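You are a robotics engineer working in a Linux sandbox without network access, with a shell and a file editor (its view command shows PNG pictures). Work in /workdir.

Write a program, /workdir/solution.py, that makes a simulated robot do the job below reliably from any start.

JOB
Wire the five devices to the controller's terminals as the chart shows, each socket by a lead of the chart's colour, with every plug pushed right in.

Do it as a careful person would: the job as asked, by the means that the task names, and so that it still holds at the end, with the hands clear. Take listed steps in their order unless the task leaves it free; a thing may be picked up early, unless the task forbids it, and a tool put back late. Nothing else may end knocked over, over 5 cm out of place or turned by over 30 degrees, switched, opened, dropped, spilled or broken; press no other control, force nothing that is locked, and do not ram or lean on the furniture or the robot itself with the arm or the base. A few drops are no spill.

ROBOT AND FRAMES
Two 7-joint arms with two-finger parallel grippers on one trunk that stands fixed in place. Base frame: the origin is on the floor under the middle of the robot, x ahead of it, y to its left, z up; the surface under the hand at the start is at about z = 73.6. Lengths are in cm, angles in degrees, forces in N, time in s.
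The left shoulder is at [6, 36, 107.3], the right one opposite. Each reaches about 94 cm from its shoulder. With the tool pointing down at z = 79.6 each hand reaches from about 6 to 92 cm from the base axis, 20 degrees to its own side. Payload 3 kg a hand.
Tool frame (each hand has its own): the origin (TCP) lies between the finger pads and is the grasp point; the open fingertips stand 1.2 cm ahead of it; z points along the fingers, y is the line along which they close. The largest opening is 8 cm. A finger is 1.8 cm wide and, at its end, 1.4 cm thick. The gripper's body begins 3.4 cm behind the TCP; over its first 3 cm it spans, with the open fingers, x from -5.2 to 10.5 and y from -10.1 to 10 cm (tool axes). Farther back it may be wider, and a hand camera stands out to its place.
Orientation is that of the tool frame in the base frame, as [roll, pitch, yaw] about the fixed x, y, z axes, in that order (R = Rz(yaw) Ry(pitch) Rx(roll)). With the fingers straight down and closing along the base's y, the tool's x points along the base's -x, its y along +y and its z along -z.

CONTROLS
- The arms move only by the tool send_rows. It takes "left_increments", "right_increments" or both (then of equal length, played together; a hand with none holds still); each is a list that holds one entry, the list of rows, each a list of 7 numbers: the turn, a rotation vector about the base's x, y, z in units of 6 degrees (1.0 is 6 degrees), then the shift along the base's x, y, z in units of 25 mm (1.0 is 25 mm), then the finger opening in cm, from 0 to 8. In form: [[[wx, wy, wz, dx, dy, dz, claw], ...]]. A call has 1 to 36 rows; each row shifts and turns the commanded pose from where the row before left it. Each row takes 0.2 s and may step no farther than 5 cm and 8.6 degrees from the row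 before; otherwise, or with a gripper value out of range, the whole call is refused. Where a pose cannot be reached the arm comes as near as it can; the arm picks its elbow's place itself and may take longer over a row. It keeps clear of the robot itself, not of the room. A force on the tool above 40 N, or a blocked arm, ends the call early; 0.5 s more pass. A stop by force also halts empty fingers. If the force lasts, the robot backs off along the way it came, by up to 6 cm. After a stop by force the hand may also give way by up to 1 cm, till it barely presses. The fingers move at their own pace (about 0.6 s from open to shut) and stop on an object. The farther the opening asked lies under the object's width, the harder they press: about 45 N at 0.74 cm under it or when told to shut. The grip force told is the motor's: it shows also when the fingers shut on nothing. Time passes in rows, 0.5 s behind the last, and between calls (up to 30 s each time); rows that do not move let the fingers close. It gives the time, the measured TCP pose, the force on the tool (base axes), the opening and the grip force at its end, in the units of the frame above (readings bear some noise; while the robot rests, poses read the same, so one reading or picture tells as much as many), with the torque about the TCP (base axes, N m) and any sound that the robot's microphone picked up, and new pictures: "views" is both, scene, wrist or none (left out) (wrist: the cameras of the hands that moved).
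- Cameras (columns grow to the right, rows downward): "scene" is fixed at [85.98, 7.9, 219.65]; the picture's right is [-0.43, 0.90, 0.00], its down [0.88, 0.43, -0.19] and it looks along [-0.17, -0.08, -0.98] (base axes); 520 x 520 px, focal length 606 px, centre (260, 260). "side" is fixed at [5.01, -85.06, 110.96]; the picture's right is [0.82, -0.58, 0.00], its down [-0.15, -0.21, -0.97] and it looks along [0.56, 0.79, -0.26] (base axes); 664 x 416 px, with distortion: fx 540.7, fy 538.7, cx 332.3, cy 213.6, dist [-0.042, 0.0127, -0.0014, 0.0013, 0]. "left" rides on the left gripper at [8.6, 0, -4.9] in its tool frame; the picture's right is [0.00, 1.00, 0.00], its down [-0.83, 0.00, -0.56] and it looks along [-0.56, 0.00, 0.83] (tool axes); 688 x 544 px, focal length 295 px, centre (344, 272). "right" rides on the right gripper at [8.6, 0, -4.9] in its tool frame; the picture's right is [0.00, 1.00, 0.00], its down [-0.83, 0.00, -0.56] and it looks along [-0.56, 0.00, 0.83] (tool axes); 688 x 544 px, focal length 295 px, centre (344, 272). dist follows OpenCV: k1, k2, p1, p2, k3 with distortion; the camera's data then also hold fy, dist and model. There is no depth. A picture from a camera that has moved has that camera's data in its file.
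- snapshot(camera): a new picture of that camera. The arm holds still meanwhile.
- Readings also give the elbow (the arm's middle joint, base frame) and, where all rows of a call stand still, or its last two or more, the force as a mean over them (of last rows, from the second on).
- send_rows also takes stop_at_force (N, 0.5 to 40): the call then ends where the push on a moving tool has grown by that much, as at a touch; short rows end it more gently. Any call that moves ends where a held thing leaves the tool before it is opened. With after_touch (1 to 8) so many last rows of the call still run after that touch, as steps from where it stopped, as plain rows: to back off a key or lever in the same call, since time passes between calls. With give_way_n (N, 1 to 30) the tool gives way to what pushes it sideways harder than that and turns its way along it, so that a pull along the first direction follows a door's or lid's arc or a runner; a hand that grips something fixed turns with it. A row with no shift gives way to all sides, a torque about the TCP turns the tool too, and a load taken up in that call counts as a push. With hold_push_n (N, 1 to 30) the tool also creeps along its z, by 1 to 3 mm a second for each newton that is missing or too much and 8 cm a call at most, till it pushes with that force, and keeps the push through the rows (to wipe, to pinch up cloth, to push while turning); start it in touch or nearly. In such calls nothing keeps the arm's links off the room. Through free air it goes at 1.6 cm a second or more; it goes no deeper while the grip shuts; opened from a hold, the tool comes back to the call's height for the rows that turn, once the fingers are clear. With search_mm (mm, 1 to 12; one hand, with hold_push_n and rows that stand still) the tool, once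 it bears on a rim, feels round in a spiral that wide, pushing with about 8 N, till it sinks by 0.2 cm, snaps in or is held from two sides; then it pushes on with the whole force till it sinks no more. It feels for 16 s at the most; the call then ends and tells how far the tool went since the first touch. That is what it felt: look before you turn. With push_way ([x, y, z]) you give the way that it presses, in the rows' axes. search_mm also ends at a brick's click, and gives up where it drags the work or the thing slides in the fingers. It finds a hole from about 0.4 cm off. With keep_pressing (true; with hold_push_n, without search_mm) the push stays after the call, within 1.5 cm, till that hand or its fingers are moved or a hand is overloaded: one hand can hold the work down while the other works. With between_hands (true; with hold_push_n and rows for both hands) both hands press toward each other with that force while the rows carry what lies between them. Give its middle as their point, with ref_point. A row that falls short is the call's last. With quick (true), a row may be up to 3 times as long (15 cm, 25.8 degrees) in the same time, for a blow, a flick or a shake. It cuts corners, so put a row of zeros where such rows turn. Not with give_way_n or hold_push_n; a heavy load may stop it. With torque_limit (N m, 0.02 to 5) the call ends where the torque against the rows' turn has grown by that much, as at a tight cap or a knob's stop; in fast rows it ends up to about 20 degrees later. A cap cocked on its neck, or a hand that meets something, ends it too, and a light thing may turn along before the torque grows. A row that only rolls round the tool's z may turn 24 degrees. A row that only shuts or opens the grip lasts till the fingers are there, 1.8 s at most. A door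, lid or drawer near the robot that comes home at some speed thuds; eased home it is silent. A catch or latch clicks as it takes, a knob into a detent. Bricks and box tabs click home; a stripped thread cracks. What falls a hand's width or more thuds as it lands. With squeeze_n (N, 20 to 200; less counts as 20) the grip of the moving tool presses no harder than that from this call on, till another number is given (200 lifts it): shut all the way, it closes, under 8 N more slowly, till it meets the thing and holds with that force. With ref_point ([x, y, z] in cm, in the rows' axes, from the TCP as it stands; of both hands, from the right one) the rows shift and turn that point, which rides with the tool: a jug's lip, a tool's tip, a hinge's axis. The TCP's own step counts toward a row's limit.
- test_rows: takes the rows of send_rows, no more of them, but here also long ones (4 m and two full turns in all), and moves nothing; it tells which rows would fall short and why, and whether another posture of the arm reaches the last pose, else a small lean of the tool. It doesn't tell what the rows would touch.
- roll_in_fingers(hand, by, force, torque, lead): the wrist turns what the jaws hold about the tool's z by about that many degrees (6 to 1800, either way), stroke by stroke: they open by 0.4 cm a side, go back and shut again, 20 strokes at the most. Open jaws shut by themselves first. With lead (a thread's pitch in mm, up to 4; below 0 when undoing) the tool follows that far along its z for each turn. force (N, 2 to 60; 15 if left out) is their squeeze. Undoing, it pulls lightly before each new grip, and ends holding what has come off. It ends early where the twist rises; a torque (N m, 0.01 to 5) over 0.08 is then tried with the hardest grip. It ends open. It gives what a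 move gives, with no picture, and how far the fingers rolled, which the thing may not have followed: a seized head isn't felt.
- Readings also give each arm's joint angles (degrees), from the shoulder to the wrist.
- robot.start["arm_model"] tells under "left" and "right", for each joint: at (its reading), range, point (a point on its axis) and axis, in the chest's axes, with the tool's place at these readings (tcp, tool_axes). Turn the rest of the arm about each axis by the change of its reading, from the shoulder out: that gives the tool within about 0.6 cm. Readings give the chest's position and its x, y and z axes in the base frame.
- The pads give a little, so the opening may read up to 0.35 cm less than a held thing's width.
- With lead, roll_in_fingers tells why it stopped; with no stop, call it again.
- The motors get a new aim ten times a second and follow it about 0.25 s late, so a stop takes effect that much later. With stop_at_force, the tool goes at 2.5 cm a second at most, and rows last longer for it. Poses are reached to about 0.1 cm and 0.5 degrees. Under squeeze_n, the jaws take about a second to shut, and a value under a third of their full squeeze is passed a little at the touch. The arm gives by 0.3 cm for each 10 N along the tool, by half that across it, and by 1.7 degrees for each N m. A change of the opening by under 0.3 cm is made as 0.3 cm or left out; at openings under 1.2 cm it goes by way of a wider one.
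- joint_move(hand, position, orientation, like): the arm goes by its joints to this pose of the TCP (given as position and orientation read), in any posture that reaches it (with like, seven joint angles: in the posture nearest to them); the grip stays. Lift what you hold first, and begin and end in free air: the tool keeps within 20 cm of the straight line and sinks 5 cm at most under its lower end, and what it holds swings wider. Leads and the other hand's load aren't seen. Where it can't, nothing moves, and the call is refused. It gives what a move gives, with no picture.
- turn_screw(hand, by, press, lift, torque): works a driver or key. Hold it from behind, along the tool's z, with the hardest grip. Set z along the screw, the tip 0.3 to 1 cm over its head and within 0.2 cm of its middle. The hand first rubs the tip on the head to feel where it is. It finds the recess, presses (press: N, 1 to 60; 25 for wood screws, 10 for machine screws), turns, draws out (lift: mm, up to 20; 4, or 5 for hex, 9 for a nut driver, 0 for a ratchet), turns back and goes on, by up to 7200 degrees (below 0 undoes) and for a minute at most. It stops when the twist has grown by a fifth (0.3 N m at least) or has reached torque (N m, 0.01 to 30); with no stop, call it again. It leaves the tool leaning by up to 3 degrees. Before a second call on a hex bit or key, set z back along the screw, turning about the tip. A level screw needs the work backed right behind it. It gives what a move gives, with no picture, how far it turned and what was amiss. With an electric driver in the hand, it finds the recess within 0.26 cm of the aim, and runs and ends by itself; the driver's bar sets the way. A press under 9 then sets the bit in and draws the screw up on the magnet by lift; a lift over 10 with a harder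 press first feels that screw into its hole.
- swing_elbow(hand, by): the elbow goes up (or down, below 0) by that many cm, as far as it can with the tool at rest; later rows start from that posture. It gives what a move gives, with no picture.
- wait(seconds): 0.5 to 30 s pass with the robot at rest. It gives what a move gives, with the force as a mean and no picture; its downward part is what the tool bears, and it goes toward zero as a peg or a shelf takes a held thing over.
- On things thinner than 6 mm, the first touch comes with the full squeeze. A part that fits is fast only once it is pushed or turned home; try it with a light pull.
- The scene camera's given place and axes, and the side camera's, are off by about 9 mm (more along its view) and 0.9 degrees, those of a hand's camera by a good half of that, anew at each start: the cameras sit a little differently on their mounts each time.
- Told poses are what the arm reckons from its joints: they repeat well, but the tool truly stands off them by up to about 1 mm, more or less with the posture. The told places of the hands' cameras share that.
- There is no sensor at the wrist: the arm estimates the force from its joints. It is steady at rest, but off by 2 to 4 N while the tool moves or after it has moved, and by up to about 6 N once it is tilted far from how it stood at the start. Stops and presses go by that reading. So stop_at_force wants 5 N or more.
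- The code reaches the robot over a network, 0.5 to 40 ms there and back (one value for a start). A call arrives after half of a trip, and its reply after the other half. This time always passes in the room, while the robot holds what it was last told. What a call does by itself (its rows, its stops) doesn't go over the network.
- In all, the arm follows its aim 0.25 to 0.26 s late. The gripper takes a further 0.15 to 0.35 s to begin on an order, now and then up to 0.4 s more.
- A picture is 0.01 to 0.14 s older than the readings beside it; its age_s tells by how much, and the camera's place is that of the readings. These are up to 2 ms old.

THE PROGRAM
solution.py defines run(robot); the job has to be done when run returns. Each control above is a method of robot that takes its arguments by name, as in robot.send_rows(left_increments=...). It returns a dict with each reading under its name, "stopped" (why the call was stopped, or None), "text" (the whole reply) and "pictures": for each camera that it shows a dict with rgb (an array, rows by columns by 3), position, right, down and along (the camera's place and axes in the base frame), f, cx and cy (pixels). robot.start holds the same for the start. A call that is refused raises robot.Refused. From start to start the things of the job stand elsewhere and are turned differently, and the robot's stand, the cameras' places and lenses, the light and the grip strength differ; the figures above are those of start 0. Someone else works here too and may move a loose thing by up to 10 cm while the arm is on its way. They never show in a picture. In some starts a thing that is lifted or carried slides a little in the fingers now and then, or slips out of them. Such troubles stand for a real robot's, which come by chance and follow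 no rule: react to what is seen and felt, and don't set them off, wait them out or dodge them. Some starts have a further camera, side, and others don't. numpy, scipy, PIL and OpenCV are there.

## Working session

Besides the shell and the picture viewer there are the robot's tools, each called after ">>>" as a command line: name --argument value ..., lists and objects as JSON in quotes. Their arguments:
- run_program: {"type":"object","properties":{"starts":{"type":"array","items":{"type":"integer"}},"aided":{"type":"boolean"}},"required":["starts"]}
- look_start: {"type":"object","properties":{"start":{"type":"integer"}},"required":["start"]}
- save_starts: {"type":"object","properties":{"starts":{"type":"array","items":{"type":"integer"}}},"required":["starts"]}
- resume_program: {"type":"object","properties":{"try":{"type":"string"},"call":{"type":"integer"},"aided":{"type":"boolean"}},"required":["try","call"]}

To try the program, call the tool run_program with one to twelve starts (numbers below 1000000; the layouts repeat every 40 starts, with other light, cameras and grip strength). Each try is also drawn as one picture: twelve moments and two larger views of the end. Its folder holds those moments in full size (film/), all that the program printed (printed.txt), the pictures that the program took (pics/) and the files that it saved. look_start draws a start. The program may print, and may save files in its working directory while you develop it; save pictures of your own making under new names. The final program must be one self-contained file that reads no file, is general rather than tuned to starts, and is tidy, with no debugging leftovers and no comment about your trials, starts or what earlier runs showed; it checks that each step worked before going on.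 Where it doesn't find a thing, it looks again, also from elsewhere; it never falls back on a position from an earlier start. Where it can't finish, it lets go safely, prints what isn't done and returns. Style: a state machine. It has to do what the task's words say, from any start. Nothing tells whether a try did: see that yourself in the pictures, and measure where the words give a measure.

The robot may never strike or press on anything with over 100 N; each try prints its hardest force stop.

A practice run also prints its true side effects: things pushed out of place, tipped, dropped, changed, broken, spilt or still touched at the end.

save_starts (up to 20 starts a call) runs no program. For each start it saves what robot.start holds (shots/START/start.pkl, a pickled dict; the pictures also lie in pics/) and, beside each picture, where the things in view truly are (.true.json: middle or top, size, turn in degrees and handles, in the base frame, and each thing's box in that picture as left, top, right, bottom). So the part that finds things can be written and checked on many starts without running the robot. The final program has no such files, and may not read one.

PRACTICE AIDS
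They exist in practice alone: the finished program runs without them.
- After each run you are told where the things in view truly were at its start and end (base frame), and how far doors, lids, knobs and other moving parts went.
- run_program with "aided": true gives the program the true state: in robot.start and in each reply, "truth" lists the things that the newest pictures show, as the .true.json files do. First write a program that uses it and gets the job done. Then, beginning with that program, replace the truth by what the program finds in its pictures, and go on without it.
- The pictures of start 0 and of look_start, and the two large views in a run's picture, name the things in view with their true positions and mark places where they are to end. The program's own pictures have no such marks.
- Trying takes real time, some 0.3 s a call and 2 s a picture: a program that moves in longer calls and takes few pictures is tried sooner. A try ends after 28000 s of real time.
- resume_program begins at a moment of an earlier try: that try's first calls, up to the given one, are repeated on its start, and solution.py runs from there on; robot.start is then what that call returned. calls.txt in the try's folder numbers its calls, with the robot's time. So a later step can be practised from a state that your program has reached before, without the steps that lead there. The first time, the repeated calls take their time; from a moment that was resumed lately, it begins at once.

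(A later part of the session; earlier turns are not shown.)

View /workdir/tmp/m.png

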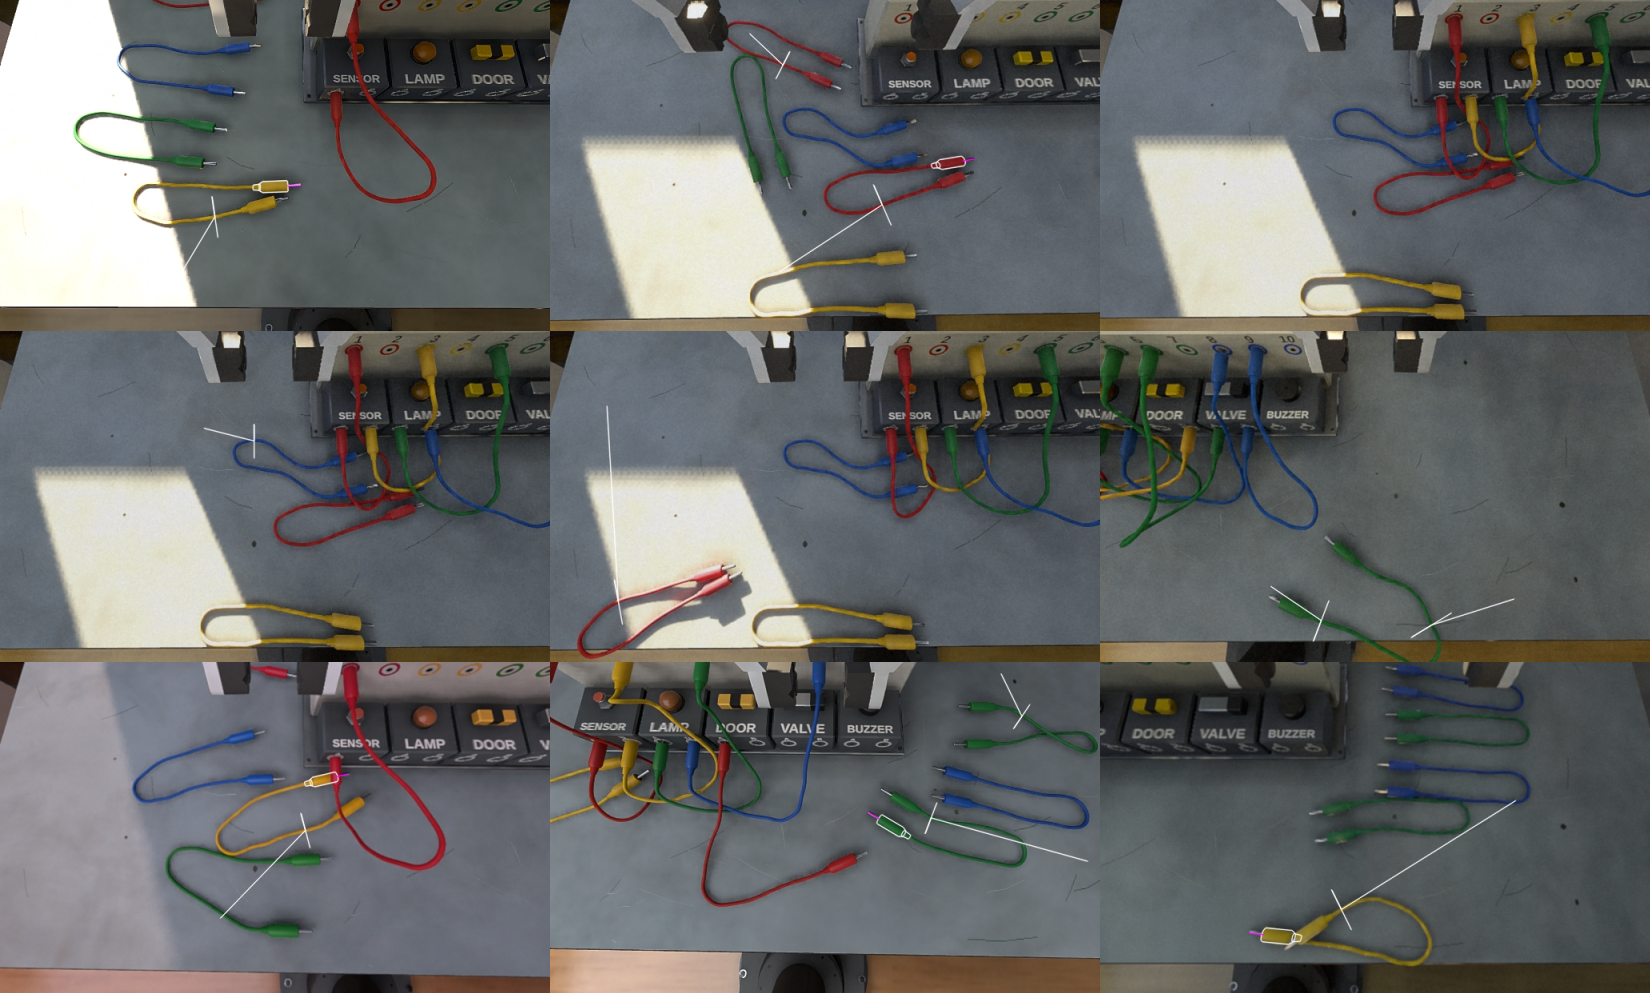

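```bash
cd /workdir && ls && wc -l src/*.py dev/*.py && cat src/p0_head.py src/p1_rig.py
```

```text
dev
pics
runs
shots
solution.py
src
start0
tmp
   208 src/p0_head.py
   166 src/p1_rig.py
   278 src/p2_bench.py
   303 src/p3_leads.py
   210 src/p4_plan.py
   431 src/p5_job.py
    47 dev/base0.py
    12 dev/build.py
    15 dev/ed.py
    12 dev/l.py
    16 dev/mont.py
    22 dev/ortho0.py
    19 dev/s.py
    30 dev/spy.py
    18 dev/t_a.py
    16 dev/t_bench.py
    24 dev/t_cal.py
    21 dev/t_chart.py
    15 dev/t_col.py
    28 dev/t_geo.py
    12 dev/t_held.py
    12 dev/t_held2.py
    20 dev/t_ortho.py
    11 dev/t_plug.py
    21 dev/t_prof.py
    14 dev/t_tug.py
    31 dev/tri0.py
    64 dev/util.py
    22 dev/v.py
    37 dev/x_run.py
    32 dev/x_survey.py
    14 dev/x_touch.py
  2181 total
"""Wires five devices to a controller with ten patch leads, as its chart shows.

Lengths are in cm and angles in degrees. Most of the work is done in the bench
frame: its origin lies on the bench under the middle of the devices' front, x
points into the sockets, y to the left and z up.
"""
import itertools
import math
import re
from collections import Counter
from dataclasses import dataclass, replace
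from enum import Enum, auto

import cv2
import numpy as np
from scipy import ndimage
from scipy.cluster.hierarchy import fclusterdata
from scipy.optimize import least_squares, linear_sum_assignment, minimize
from scipy.spatial import ConvexHull, cKDTree
from scipy.spatial.transform import Rotation
from scipy.special import expit

HANDS = ("left", "right")
SIDE = {"left": 1, "right": -1}
OTHER = {"left": "right", "right": "left"}
RED, YELLOW, GREEN, BLUE = COLOURS = range(4)
COLOUR_NAMES = ("red", "yellow", "green", "blue")
HUES = np.array([0.0, 50.0, 135.0, 214.0])
HUE_SPREAD = np.array([25.0, 25.0, 40.0, 30.0])
PALEST = np.array([0.38, 0.42, 0.25, 0.32])

# The equipment, at its nominal size; its true scale is measured.
DEVICE_ROW, TERMINAL_ROW = 0, 1
TERMINAL_COLOURS = [RED] * 2 + [YELLOW] * 2 + [GREEN] * 3 + [BLUE] * 3
BENCH_HEIGHT, BENCH_FRONT, BENCH_BACK, BENCH_SIDE = 74.0, -23.3, 42.0, 61.0
PITCH, ROW_DEPTH, ROW_HEIGHT = 3.7, (0.0, 6.43), (3.3, 10.11)
RING_RADII, HOLE_RADIUS = (0.62, 0.95), 0.27
UNIT_BOXES = (((-0.6, 13.4), 20.5, 0.6), ((0.0, 6.4), 18.4, 5.2),
              ((1.8, 6.4), 16.5, 6.8), ((6.4, 12.9), 19.1, 12.9))  # depth, half width, top
LABEL_OFFSET, LABEL_SIZE = np.array([1.29, 0.0, 2.69]), 0.65
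CHART_LEAN, CHART_HALF_WIDTH, CHART_LENGTH, CHART_NUMBERS = 30.0, 22.6, 32.8, 26.06
CHART_COLUMNS = np.add.outer(8.72 * np.arange(2, -3, -1), [1.97, -1.97]).ravel()

# A plug, as radii at distances behind the front of its barrel.
BARREL = np.array([[0.0, 0.55], [0.08, 0.618], [2.88, 0.618], [3.29, 0.4]])
NECK = np.array([[3.2, 0.36], [4.0, 0.27]])
PLUG_RADIUS, PLUG_MIDDLE, PLUG_END, PIN_LENGTH = 0.62, 1.6, 4.0, 1.6
CABLE_RADIUS, CABLE_LENGTH = 0.2, 29.0

# How far a plug may be off a guess: ahead, left, up, in yaw and in pitch.
LYING_SPREAD = np.array([0.6, 0.6, 0.03, 20.0, 1.0])
PROPPED_SPREAD = np.array([0.6, 0.6, 0.15, 20.0, 4.0])
HELD_SPREAD = np.array([0.3, 0.2, 0.015, 0.5, 10.0])
SEATED_SPREAD = np.array([0.5, 0.05, 0.005, 1.0, 0.2])

# The robot.
ROW_TIME, ROW_TURN, ROWS_PER_CALL = 0.2, 7.5, 36
FAST, CARRYING, SLOW = 23.0, 14.0, 2.5
WIDE_OPEN = 8.0
CAMERA_ON_TOOL = np.array([8.6, 0.0, -4.9])
FINGER_CORNER = np.array([0.88, 0.0, 1.0])
FINGER_LENGTH, FINGER_HALF_WIDTH, FINGER_THICKNESS = 1.2, 0.9, 1.43
WRIST_HEIGHT, WRIST_OFFSET, ARM_LENGTH = 20.7, 8.8, 70.0
STIFFNESS = np.array([70.0, 70.0, 35.0])  # N for each cm

# The way of working.
PICK_OPENING, TUG_OPENING = 2.0, 1.4
HOVER, TUG_HEIGHT, TRAVEL_HEIGHT, HANGING_HEIGHT = 7.0, 2.7, 17.0, 36.0
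TAIL_PLACE, TAIL_YAW = np.array([-13.0, -11.5, 0.0]), -70.0  # from its lead's device socket
STAND_OFF = (1.6, 3.2)
TOUCH_FORCE, PUSH_FORCE = 10.0, 34.0
TRIES_PER_SOCKET = 12

DOWN = np.diag([-1.0, 1.0, -1.0])
UP = np.array([0.0, 0.0, 1.0])
INWARD = np.array([1.0, 0.0, 0.0])


# ---------------------------------------------------------------- geometry and pictures

def turn(axis, degrees):
    return Rotation.from_euler(axis, degrees, degrees=True).as_matrix()


def heading(yaw, pitch=0.0):
    yaw, pitch = math.radians(yaw), math.radians(pitch)
    level = math.cos(pitch)
    return np.array([level * math.cos(yaw), level * math.sin(yaw), math.sin(pitch)])


def facing(yaw, pitch=0.0):
    """The axes ahead, left and up of something that points this way."""
    return np.column_stack([heading(yaw, pitch), heading(yaw + 90), heading(yaw, pitch + 90)])


def tool_axes(yaw=0.0, tilt=0.0):
    """Fingers down with the camera behind them, facing `yaw`; `tilt` swings them ahead."""
    return facing(yaw, tilt) @ DOWN


def bearing(vectors):
    return np.degrees(np.arctan2(vectors[..., 1], vectors[..., 0]))


def wrap(degrees):
    return (degrees + 180.0) % 360.0 - 180.0


def length(vectors):
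    return np.linalg.norm(vectors, axis=-1)


def lattice(*ranges):
    """All combinations of the values, one to a row."""
    return np.stack(np.meshgrid(*ranges, indexing="ij"), axis=-1).reshape(-1, len(ranges))


def distance_to(others, points):
    """How far each of the points is from the nearest of the others, seen from above."""
    return cKDTree(others[:, :2]).query(points[..., :2])[0]


def thinned(points, spacing):
    return points[np.unique(np.round(points / spacing), axis=0, return_index=True)[1]]


def sample(image, pixels):
    """Bilinear values of an image at (column, row) pairs; zero outside it."""
    flat = np.asarray(pixels, np.float32).reshape(-1, 2)
    grid = np.pad(flat, ((0, 256 - len(flat) % 256), (0, 0))).reshape(-1, 256, 2)
    values = cv2.remap(image, grid, None, cv2.INTER_LINEAR).reshape((-1,) + image.shape[2:])
    return values[:len(flat)].reshape(pixels.shape[:-1] + image.shape[2:])


def chroma(rgb):
    red, green, blue = np.moveaxis(rgb, -1, 0)
    return np.stack([red - (green + blue) / 2, 0.866 * (green - blue)], axis=-1)


def nearest_colour(logs):
    return int(np.abs(wrap(bearing(chroma(logs)) - HUES)).argmin())


def colour_cover(rgb, grey):
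    """For each of the leads' colours, the share of each pixel that it covers."""
    balanced = (cv2.GaussianBlur(rgb.astype(np.float32), (0, 0), 0.6) + 10) / (grey + 10)
    tint = chroma(np.log(balanced))
    hue, purity, amount = bearing(tint), length(tint), length(chroma(np.sqrt(balanced)))
    covers = []
    for colour in COLOURS:
        alike = np.abs(wrap(hue - HUES[colour])) < HUE_SPREAD[colour]
        own = (amount * alike * np.clip(4 * purity / PALEST[colour] - 3, 0, 1)).astype(np.float32)
        full = np.maximum(cv2.dilate(own, np.ones((5, 5))), 0.5 * PALEST[colour])
        covers.append(np.clip(2 * own / full - 0.5, 0, 1))
    return np.array(covers, np.float32)


class Camera:
    """A pinhole camera with its picture; the columns of `axes` are right, down and along."""

    def __init__(self, rgb, position, axes, focal, centre):
        self.rgb, self.position, self.axes = rgb, position, axes
        self.focal, self.centre = focal, centre

    @classmethod
    def of(cls, picture):
        axes = np.column_stack([picture[key] for key in ("right", "down", "along")])
        return cls(np.ascontiguousarray(picture["rgb"], np.uint8),
                   np.array(picture["position"], float), Rotation.from_matrix(axes).as_matrix(),
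                   picture["f"], np.array([picture["cx"], picture["cy"]]) - 0.5)

    def placed(self, position, axes):
        return Camera(self.rgb, position, axes, self.focal, self.centre)

    def corrected(self, mount):
        """The camera shifted and turned on its mount, in its own axes."""
        spin = Rotation.from_rotvec(mount[3:], degrees=True).as_matrix()
        return self.placed(self.position + self.axes @ mount[:3], self.axes @ spin)

    def depth(self, points):
        return (points - self.position) @ self.axes[:, 2]

    def project(self, points):
        local = (points - self.position) @ self.axes
        return self.centre + self.focal * local[..., :2] / np.maximum(local[..., 2:], 0.1)

    def sees(self, points, margin=0.0):
        pixels = self.project(points)
        size = np.array(self.rgb.shape[1::-1]) - 1
        return np.all((pixels >= margin) & (pixels <= size - margin), axis=-1)

    def at_height(self, pixels, height):
        rays = (pixels - self.centre) / self.focal @ self.axes[:, :2].T + self.axes[:, 2]
        return self.position + rays * (height - self.position[2]) / np.minimum(rays[..., 2:], -1e-3)

    def read(self, image, points):
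        return sample(image, self.project(points))


class Solid:
    """A convex obstacle."""

    def __init__(self, corners):
        self.corners = corners
        self.faces = np.unique(ConvexHull(corners).equations.round(6), axis=0)

    def gap(self, points):
        return (points @ self.faces[:, :3].T + self.faces[:, 3]).max(axis=-1)


# ---------------------------------------------------------------- the arms

@dataclass
class Pose:
    """A pose of the tool; its yaw counts on beyond a half turn, as the wrist does."""
    place: np.ndarray
    yaw: float = 0.0
    tilt: float = 0.0

    def __post_init__(self):
        self.place = np.array(self.place, float)

    @property
    def axes(self):
        return tool_axes(self.yaw, self.tilt)

    def shifted(self, by):
        return Pose(self.place + by, self.yaw, self.tilt)

    def at_height(self, height):
        return Pose([*self.place[:2], height], self.yaw, self.tilt)

    def towards(self, other, share):
        return Pose(self.place + share * (other.place - self.place),
                    self.yaw + share * (other.yaw - self.yaw),
                    self.tilt + share * (other.tilt - self.tilt))


class Rig:
    """Moves the hands through poses of the bench frame and keeps the newest readings."""

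    def __init__(self, robot, bench):
        self.robot, self.bench = robot, bench
        self.reply = robot.start
        self.sounds = set()
        self.opening = {hand: WIDE_OPEN for hand in HANDS}
        self.yaw = {hand: 0.0 for hand in HANDS}
        self.aim = {hand: self.reading(hand) for hand in HANDS}
        self.models = robot.start["arm_model"]

    def reading(self, hand):
        """The tool's measured place and axes in the base frame."""
        axes = Rotation.from_euler("xyz", self.reply[hand + "_orientation"], degrees=True)
        return np.array(self.reply[hand + "_position"], float), axes.as_matrix()

    def tool(self, hand):
        return self.bench.from_base(*self.reading(hand))

    def as_pose(self, hand, place, axes):
        yaw = math.degrees(math.atan2(-axes[0, 1], axes[1, 1]))
        tilt = math.degrees(math.atan2(-axes[2, 0], -axes[2, 2]))
        return Pose(place, self.yaw[hand] + wrap(yaw - self.yaw[hand]), tilt)

    def pose(self, hand):
        return self.as_pose(hand, *self.tool(hand))

    def commanded(self, hand):
        return self.as_pose(hand, *self.bench.from_base(*self.aim[hand]))

    def width(self, hand):
        return self.reply[hand + "_width"]

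    def force(self, hand):
        return np.array(self.reply[hand + "_force"]) @ self.bench.axes

    def shoulder(self, hand):
        place = np.add(self.reply["chest position"], self.models[hand]["point"][1])
        return self.bench.from_base(place, np.eye(3))[0]

    def spare_turn(self, hand, pose):
        """About how much farther the wrist could turn than it does at this pose."""
        low, high = self.models[hand]["range"][-1]
        angle = SIDE[hand] * (pose.yaw - bearing(pose.place - self.shoulder(hand)))
        return min(angle - low, high - angle)

    def spare_reach(self, hand, pose):
        """How much farther the arm could stretch than it does at this pose."""
        wrist = (pose.place - self.shoulder(hand)) @ pose.axes - WRIST_HEIGHT * UP
        return ARM_LENGTH - math.hypot(length(wrist[:2]) - WRIST_OFFSET, wrist[2])

    def within_reach(self, hand, pose):
        """The pose, drawn towards the shoulder as far as is needed."""
        inward = heading(bearing(self.shoulder(hand) - pose.place))
        return pose.shifted(1.2 * max(0.0, 1.0 - self.spare_reach(hand, pose)) * inward)

    def steps(self, hand, path, speed):
        """The path from the commanded pose on, cut into one pose for each row."""
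        poses = [self.commanded(hand)]
        for goal in path:
            start = poses[-1]
            angle = math.hypot(goal.yaw - start.yaw, goal.tilt - start.tilt)
            count = math.ceil(max(length(goal.place - start.place) / (speed * ROW_TIME),
                                  angle / ROW_TURN, 1))
            poses += [start.towards(goal, (k + 1) / count) for k in range(count)]
        return poses[1:]

    def rows(self, hand, poses):
        frames = [self.aim[hand]] + [self.bench.to_base(pose.place, pose.axes) for pose in poses]
        return [[*(Rotation.from_matrix(axes @ last_axes.T).as_rotvec(degrees=True) / 6).tolist(),
                 *((place - last_place) / 2.5).tolist(), self.opening[hand]]
                for (last_place, last_axes), (place, axes) in zip(frames, frames[1:])]

    def send(self, rows, **options):
        increments = {hand + "_increments": [rows[hand]] for hand in rows}
        self.reply = self.robot.send_rows(**increments, **options)
        for heard in re.findall(r"heard:(.*)", self.reply["text"]):
            self.sounds.update(re.findall(r"\w+", heard))
        for hand in rows:
            at_rest = length(rows[hand][-1][:6]) < 1e-6
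            astray = length(self.reading(hand)[0] - self.aim[hand][0]) > 1.0
            if at_rest or astray or self.reply["stopped"]:
                self.aim[hand] = self.reading(hand)

    def move_both(self, paths, speed=FAST, settle=0, **options):
        """Takes each hand along its path; tells whether they all got to the end."""
        steps = {hand: self.steps(hand, path, speed) for hand, path in paths.items()}
        count = max(map(len, steps.values())) + settle
        for first in range(0, count, ROWS_PER_CALL):
            rows = {}
            for hand, poses in steps.items():
                part = (poses + poses[-1:] * count)[first:min(first + ROWS_PER_CALL, count)]
                rows[hand] = self.rows(hand, part)
                self.aim[hand] = self.bench.to_base(part[-1].place, part[-1].axes)
                self.yaw[hand] = part[len(part) // 2].yaw
            self.send(rows, **options)
            self.yaw = {hand: self.pose(hand).yaw for hand in HANDS}
            if self.reply["stopped"]:
                return False
        return all(self.is_at(hand, path[-1]) for hand, path in paths.items())

    def move(self, hand, *path, **options):
        return self.move_both({hand: path}, **options)

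    def nudge(self, hand, by):
        self.move(hand, self.commanded(hand).shifted(by), speed=1.5)

    def is_at(self, hand, goal):
        pose = self.pose(hand)
        return length(pose.place - goal.place) < 0.6 and abs(pose.yaw - goal.yaw) < 4.0

    def stay(self, hand, count, **options):
        self.send({hand: [[0.0] * 6 + [self.opening[hand]]] * count}, **options)

    def grip(self, hand, opening):
        self.opening[hand] = float(opening)
        self.stay(hand, 2)

    def can_reach(self, hand, *path):
        poses = self.steps(hand, path, FAST)
        stride = math.ceil(len(poses) / ROWS_PER_CALL)
        rows = self.rows(hand, poses[::-stride][::-1])
        try:
            reply = self.robot.test_rows(**{hand + "_increments": [rows]})
        except self.robot.Refused:
            return False
        return "every row is in reach" in reply["text"]

    def picture(self, hand):
        """A new picture with the camera's place as the robot tells it."""
        return Camera.of(self.robot.snapshot(camera=hand)["pictures"][hand])

    def sight(self, hand):
        place, axes = self.tool(hand)
        return Sight(self.bench, hand, self.picture(hand), place + axes @ FINGER_CORNER)
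```

```bash
cd /workdir && cat src/p5_job.py
```

```text
# ---------------------------------------------------------------- the job

class State(Enum):
    SURVEY = auto()
    READ_CHART = auto()
    CHOOSE = auto()
    CLEAR = auto()
    FIND_LEAD = auto()
    FIND_END = auto()
    TUG = auto()
    GRASP = auto()
    CARRY = auto()
    ALIGN = auto()
    INSERT = auto()
    PRESS = auto()
    REGRIP = auto()
    RELEASE = auto()
    SET_DOWN = auto()
    UNPLUG = auto()
    INSPECT = auto()
    FINISH = auto()
    DONE = auto()


def wiring_order(terminals):
    return [socket for device in range(10)
            for socket in ((DEVICE_ROW, device), (TERMINAL_ROW, terminals[device]))]


class Job:
    """The state machine: each state is a method that gives the next state."""

    def __init__(self, robot):
        self.bench = Bench()
        self.rig = Rig(robot, self.bench)
        self.order, self.mates, self.seats = [], {}, {}
        self.seated, self.tries = set(), Counter()
        self.clutter, self.tried = np.zeros((0, 3)), []
        self.socket = self.grip = self.hold = self.first_sight = None
        self.pushes = self.regrips = 0

    def step(self, state):
        return getattr(self, state.name.lower())()

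    @property
    def hand(self):
        return self.grip.hand

    @property
    def seat(self):
        return self.seats[self.socket]

    @property
    def anchor(self):
        """The other end of the lead in work, if that is plugged in."""
        mate = self.mates[self.socket]
        return self.seats[mate] if mate in self.seated else None

    @property
    def leaning(self):
        """Whether the hand has to lean back from a plug above the socket."""
        return self.socket[0] == DEVICE_ROW and (TERMINAL_ROW, self.socket[1]) in self.seated

    def holds_plug(self):
        return abs(self.rig.width(self.hand) - 2 * PLUG_RADIUS * self.bench.scale + 0.1) < 0.2

    def view_with_both(self, x, y, z, yaw, tilt):
        """Brings the hands to mirrored poses; gives their (hand, camera) views."""
        poses = {hand: Pose([x, SIDE[hand] * y, z], SIDE[hand] * yaw, tilt) for hand in HANDS}
        self.rig.move_both({hand: [self.rig.within_reach(hand, pose)]
                            for hand, pose in poses.items()}, settle=2)
        return [(hand, self.rig.picture(hand)) for hand in HANDS]

    def park(self, hand):
        pose = Pose([-10.0, 48.0 * SIDE[hand], 26.0])
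        if not self.rig.is_at(hand, pose):
            self.rig.move(hand, *route(self.rig, hand, pose))

    def go(self, hand, pose):
        self.park(OTHER[hand])
        return self.rig.move(hand, *route(self.rig, hand, pose), settle=2)

    def look(self, hand):
        scene = Scene(self.rig.sight(hand), [self.seats[socket] for socket in self.seated])
        unseen = scene.camera.read(scene.open_view, self.clutter) < 0.5
        self.clutter = np.vstack([self.clutter[unseen], thinned(scene.points, 0.3)])
        return scene

    def survey(self):
        rig, bench = self.rig, self.bench
        rig.move_both({hand: [Pose([40.0, 17.0 * SIDE[hand], 32.0], 0.0, 10.0)] for hand in HANDS})
        views = self.view_with_both(40, 17, 20, -15, 15)
        bench.values[:4] = max(search_sockets(camera) for _, camera in views)[1:]
        if not bench.fit(views):
            return State.FINISH
        views += self.view_with_both(-7, 14.5, 14, 10, 20)
        views += self.view_with_both(-12, 24, 14, -40, 15)
        rig.opening = dict.fromkeys(HANDS, PICK_OPENING)
        on_tool = {hand: [] for hand in HANDS}
        for pose in ((-9, 22, 13, -90, 0), (-3, 20, 22, 0, -21)):
            for hand, told in self.view_with_both(*pose):
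                place, axes = rig.reading(hand)
                on_tool[hand].append(told.placed((told.position - place) @ axes, axes.T @ told.axes))
                views.append((hand, told))
        if not bench.fit(views):
            return State.FINISH
        for hand, told in views[-2:]:
            bench.sight_fingers(hand, on_tool[hand], rig.width(hand))
            bench.measure_grey(hand, told)
        bench.adjust()
        bench.outline_unit()
        for hand in HANDS:
            self.look(hand)
        return State.READ_CHART

    def read_chart(self):
        rig, bench = self.rig, self.bench
        rig.opening = dict.fromkeys(HANDS, WIDE_OPEN)
        for x, y, z, tilt in ((6, 14, 40, 20), (2, 15, 44, 16), (6, 17, 37, 24)):
            poses = {hand: Pose([x, SIDE[hand] * y, z], 0.0, tilt) for hand in HANDS}
            rig.move_both({hand: [rig.within_reach(hand, poses[hand])] for hand in HANDS}, settle=2)
            sights = [rig.sight(hand) for hand in HANDS]
            place = find_chart(sights)
            terminals = read_chart(sights, place, bench)
            if terminals:
                break
        else:
            return State.FINISH
        bench.solids.append(chart_stand(place))
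        self.order = wiring_order(terminals)
        for device, terminal in enumerate(terminals):
            ends = (DEVICE_ROW, device), (TERMINAL_ROW, terminal)
            for socket, mate in (ends, ends[::-1]):
                middle = bench.socket(*socket) - PLUG_MIDDLE * bench.scale * INWARD
                self.seats[socket] = Plug(TERMINAL_COLOURS[terminal], bench.scale, middle, 0.0)
                self.mates[socket] = mate
        return State.CHOOSE

    def choose(self):
        for socket in self.order:
            ready = socket[0] == DEVICE_ROW or self.mates[socket] in self.seated
            if ready and socket not in self.seated and self.tries[socket] < TRIES_PER_SOCKET:
                if socket != self.socket:
                    self.socket, self.tried = socket, []
                self.tries[socket] += 1
                return State.FIND_END if self.anchor else State.CLEAR
        return State.INSPECT

    def hands(self):
        """The hands that reach the socket, each with a cost for having to stretch."""
        pose = Pose(self.seat.middle + UP)
        spare = {hand: self.rig.spare_reach(hand, pose) for hand in HANDS}
        return {hand: 0.15 * max(0.0, 10.0 - spare[hand]) for hand in HANDS
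                if spare[hand] >= min(2.5, max(spare.values()))}

    def look_down(self, y):
        hand = "left" if y > -6.0 else "right"
        self.go(hand, self.rig.within_reach(hand, viewpoint(-11.0, y)))
        return self.look(hand)

    def loose_leads(self, scene, colour):
        loops = [[self.seats[end].point(PLUG_END) for end in (socket, self.mates[socket])]
                 for socket in self.seated if self.seats[socket].colour == colour]
        return scene.loose_leads(colour, loops)

    def take_best(self, grips, scene):
        """Settles on the cheapest grip that is in reach; gives the state that carries it out."""
        def cost(grip):
            return grip.cost + 2.0 * sum(length(grip.pose.place - place) < 0.9 for place in self.tried)

        for grip in sorted(grips, key=cost)[:25]:
            self.park(OTHER[grip.hand])
            path = route(self.rig, grip.hand, grip.pose.shifted(HOVER * UP))
            if self.rig.can_reach(grip.hand, *path, grip.pose, *grip.onward()):
                self.grip, self.first_sight = grip, scene.sight
                self.tried.append(grip.pose.place)
                return State.GRASP if grip.plug else State.TUG
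        return None

    def clear(self):
        """Draws loose leads away from where the free end of the next lead will land."""
        if self.tries[self.socket] > 4:
            return State.FIND_LEAD
        scene = self.look_down(self.seat.middle[1] - 7.0)
        coming = [self.seats[socket] for socket in self.order
                  if socket[0] == DEVICE_ROW and socket not in self.seated]
        grips = [grip for colour in COLOURS if colour != self.seat.colour
                 for lead in self.loose_leads(scene, colour)
                 if landing_depth([self.seat], lead.points).max() > 0.0
                 for grip in tugs(self.rig, scene, lead, self.clutter, HANDS, coming)]
        return self.take_best(grips, scene) or State.FIND_LEAD

    def find_lead(self):
        """Looks for a lead of the socket's colour, and prefers one that would get in the way."""
        rig, hands = self.rig, self.hands()
        for hand in HANDS if self.seat.middle[1] > 0 else HANDS[::-1]:
            for pose in (viewpoint(-9.0, 24.0 * SIDE[hand]), Pose([6.0, 32.0 * SIDE[hand], 30.0])):
                self.go(hand, rig.within_reach(hand, pose))
                scene, grips = self.look(hand), []
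                for lead in self.loose_leads(scene, self.seat.colour):
                    ways = list(plug_grips(rig, scene, lead.plug, hands, self.leaning)) if lead.plug else []
                    if self.tried or min((grip.cost for grip in ways), default=9.0) > 2.5:
                        ways += tugs(rig, scene, lead, self.clutter, hands, [])
                    remote = 0.4 * length(lead.points.mean(axis=0) + 13.0 * INWARD)
                    grips += [replace(grip, cost=grip.cost + remote) for grip in ways]
                state = self.take_best(grips, scene)
                if state:
                    return state
        self.tries[self.socket] += 4
        return State.CHOOSE

    def find_end(self):
        """Looks for the free end of the lead that is plugged in by its other end."""
        for beside in (-7.0, -16.0):
            scene = self.look_down(self.anchor.middle[1] + beside)
            plug, _ = scene.pair_off(self.seat.colour, [self.anchor])[self.anchor]
            grips = plug_grips(self.rig, scene, plug, self.hands(), self.leaning) if plug else []
            state = self.take_best(grips, scene)
            if state and len(self.tried) < 4:
                return state
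        return State.UNPLUG

    def close_on(self, grip):
        rig = self.rig
        self.grip, rig.opening[grip.hand] = grip, grip.opening
        rig.move(grip.hand, grip.pose.shifted(2.2 * UP), speed=CARRYING, settle=1)
        rig.move(grip.hand, grip.pose, speed=SLOW, stop_at_force=TOUCH_FORCE)
        if length(rig.pose(grip.hand).place - grip.pose.place) < 0.4:
            rig.grip(grip.hand, 0.0)

    def let_go(self):
        rig, hand = self.rig, self.hand
        rig.grip(hand, max(PICK_OPENING, rig.opening[hand]))
        pose = rig.pose(hand)
        rig.move(hand, pose.shifted(-HOVER * pose.axes[:, 2]), speed=8.0)
        return State.CHOOSE

    def hover(self):
        """A close look from above the chosen grip."""
        self.rig.opening[self.hand] = self.grip.opening
        self.go(self.hand, self.grip.pose.shifted(HOVER * UP))
        return Scene(self.rig.sight(self.hand), [self.seats[socket] for socket in self.seated])

    def like_chosen(self, grips):
        """The cheapest of the grips that differ little from the chosen one."""
        return min((grip for grip in grips if grip.hand == self.hand
                    and abs(grip.pose.yaw - self.grip.pose.yaw) < 45.0
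                    and abs(grip.pose.tilt - self.grip.pose.tilt) < 20.0),
                   key=lambda grip: grip.cost, default=None)

    def tug(self):
        rig, pose = self.rig, self.grip.pose
        spot = pose.place + (pose.place[2] - CABLE_RADIUS) / -pose.axes[2, 2] * pose.axes[:, 2]
        grip = self.like_chosen(cable_grip(rig, self.hover(), self.grip.colour, spot))
        if not grip:
            return State.CHOOSE
        self.close_on(replace(grip, pull=self.grip.pull))
        if 0.1 < rig.width(self.hand) < 0.5:
            rig.move(self.hand, *self.grip.onward(), speed=6.0)
        return self.let_go()

    def grasp(self):
        rig, scene = self.rig, self.hover()
        sights = [self.first_sight, scene.sight]
        plug = fit_plug(sights, self.grip.plug, PROPPED_SPREAD)
        if plug.middle[2] < PLUG_RADIUS + 0.18:
            plug = fit_plug(sights[1:], self.grip.plug, LYING_SPREAD)
        grip = self.like_chosen(plug_grips(rig, scene, plug, self.hands(), self.leaning))
        if not grip or min(sight.agreement(plug)[0] for sight in sights) < 0.75:
            return State.CHOOSE
        self.close_on(grip)
        return self.take_hold(plug)

    def take_hold(self, plug):
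        if not self.holds_plug():
            return self.let_go()
        self.hold = Hold(self.rig.pose(self.hand), plug)
        self.hold.offset[1] = self.hold.skew = 0.0
        self.pushes = 0
        return State.CARRY

    def short_of_home(self, distance):
        """The pose that has the held plug so far from being right in."""
        return self.hold.pose_for(self.seat).shifted(-distance * INWARD)

    def stand_off(self):
        return self.short_of_home(PIN_LENGTH + STAND_OFF[self.socket[0]])

    def shortfall(self):
        return (self.short_of_home(0.0).place - self.rig.pose(self.hand).place) @ INWARD

    def carry(self):
        rig, hand, goal = self.rig, self.hand, self.stand_off()
        path = (looping_path if self.anchor else laying_path)(rig, hand, goal)
        arrived = (rig.move(hand, *path[:-1], speed=CARRYING)
                   and rig.move(hand, goal, speed=6.0, settle=2))
        if not self.holds_plug():
            return self.let_go()
        return State.ALIGN if arrived else State.SET_DOWN

    def see_hold(self):
        """Measures how the plug sits in the fingers; tells whether it shows there."""
        sight, pose = self.rig.sight(self.hand), self.rig.pose(self.hand)
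        if self.socket[0] == TERMINAL_ROW:
            sight.ignore_ring(self.socket)
        plug = self.hold.plug_at(pose)
        for _ in range(2):
            plug = fit_plug([sight], plug, HELD_SPREAD)
        if sight.shows(plug):
            self.hold = Hold(pose, plug)
        return sight.shows(plug)

    def align(self):
        if not self.holds_plug():
            return self.let_go()
        if self.pushes >= 3 or not self.see_hold():
            return State.SET_DOWN
        if not (9.0 if self.leaning else -14.0) < self.hold.lean < 30.0:
            return State.SET_DOWN
        for distance in (0.8, 0.25):
            self.rig.move(self.hand, self.short_of_home(PIN_LENGTH + distance), speed=SLOW, settle=1)
        return State.INSERT

    def back_off(self):
        self.rig.move(self.hand, self.stand_off(), speed=SLOW, settle=2)
        return State.ALIGN

    def insert(self):
        """Brings the pin into the socket, feeling for the hole if it meets the rim."""
        rig, hand = self.rig, self.hand
        self.pushes += 1
        self.regrips = 0
        rig.sounds.discard("snap")
        rig.move(hand, self.short_of_home(0.7), speed=1.5, stop_at_force=TOUCH_FORCE)
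        if self.shortfall() > PIN_LENGTH - 0.4:
            rig.stay(hand, 2, hold_push_n=12.0, search_mm=3, push_way=self.bench.axes[:, 0].tolist())
        return State.PRESS if self.shortfall() < PIN_LENGTH - 0.3 else self.back_off()

    def press(self):
        """Pushes till the plug snaps home; a leaning hand first has to take it farther back."""
        rig, hand = self.rig, self.hand
        limit = 0.65 if self.leaning and not self.regrips else -0.4
        stalls = 0
        while "snap" not in rig.sounds and stalls < 3 and self.shortfall() > limit + 0.05:
            before, force = self.shortfall(), rig.force(hand)
            step = 0.6 * (force - np.clip(force, -2.5, 2.5)) / STIFFNESS
            step[0] = min((PUSH_FORCE + force[0]) / STIFFNESS[0], before - limit + 0.05)
            rig.nudge(hand, step)
            stalls += before - self.shortfall() < 0.04
        rig.move(hand, rig.pose(hand))
        if "snap" in rig.sounds:
            return State.RELEASE
        if self.regrips < 3 and self.gap_seen(rig.sight(hand), self.socket) < 1.0:
            return State.REGRIP
        return self.back_off()

    def gap_seen(self, sight, socket):
        """How far the socket's plug is seen to stand out; infinite if none shows in line with it."""
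        if socket[0] == TERMINAL_ROW:
            sight.ignore_ring(socket)
        seat = self.seats[socket]
        plug = fit_plug([sight], replace(seat, middle=seat.middle - 0.3 * INWARD), SEATED_SPREAD)
        return (seat.middle - plug.middle) @ INWARD if sight.shows(plug) else np.inf

    def socket_grip(self, plug):
        """The pose that takes a plug in its socket by the barrel's rear."""
        behind, lean = (2.8, 20.0) if self.leaning else (2.0, 0.0)
        return grip_pose(plug.point(behind), 0.0, lean)

    def regrip(self):
        """Lets the plug right itself in the socket and takes it anew."""
        rig, hand = self.rig, self.hand
        self.regrips += 1
        plug = replace(self.seat, middle=self.seat.middle - max(0.1, self.shortfall()) * INWARD)
        rig.grip(hand, PICK_OPENING)
        pose = self.socket_grip(plug).shifted([0.0, -self.hold.offset[1], 0.0])
        rig.move(hand, pose, speed=SLOW, settle=1)
        rig.grip(hand, 0.0)
        self.hold = Hold(rig.pose(hand), plug)
        return State.PRESS if self.holds_plug() else self.let_go()

    def release(self):
        self.seated.add(self.socket)
        return self.let_go()

    def set_down(self):
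        """Lays the held plug on the bench, to be taken anew."""
        rig, hand = self.rig, self.hand
        if self.anchor:
            goal = Pose(TAIL_PLACE + (0.0, self.anchor.middle[1], 2.4), TAIL_YAW)
        else:
            goal = Pose([-17.5, self.seat.middle[1] - 8.0, 2.4], 80.0)
        rig.move(hand, rig.pose(hand).at_height(14.0), goal.at_height(14.0), goal.at_height(4.5),
                 speed=CARRYING)
        rig.move(hand, goal, speed=SLOW, stop_at_force=TOUCH_FORCE)
        return self.let_go()

    def unplug(self):
        """Draws out a plug whose lead's free end can't be taken, to lay the lead anew."""
        rig = self.rig
        self.socket = self.mates[self.socket]
        hands = self.hands()
        hand, pose = min(hands, key=hands.get), self.socket_grip(self.seat)
        rig.opening[hand] = PICK_OPENING
        self.go(hand, pose.shifted(-HOVER * pose.axes[:, 2]))
        self.close_on(Grip(0.0, hand, pose, PICK_OPENING, self.seat.colour, self.seat))
        state = self.take_hold(self.seat)
        if state is State.CARRY:
            rig.move(hand, self.stand_off().shifted(-2.0 * INWARD), speed=1.5)
            self.seated.remove(self.socket)
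        return state

    def inspect(self):
        for hand in HANDS:
            self.go(hand, viewpoint(-8.0, 8.0 * SIDE[hand]))
            self.rig.sight(hand)
        return State.FINISH

    def finish(self):
        for hand in HANDS:
            self.park(hand)
        print("Not plugged in:", [socket for socket in self.order if socket not in self.seated])
        return State.DONE


def run(robot):
    job, state = Job(robot), State.SURVEY
    while state is not State.DONE:
        state = job.step(state)
```

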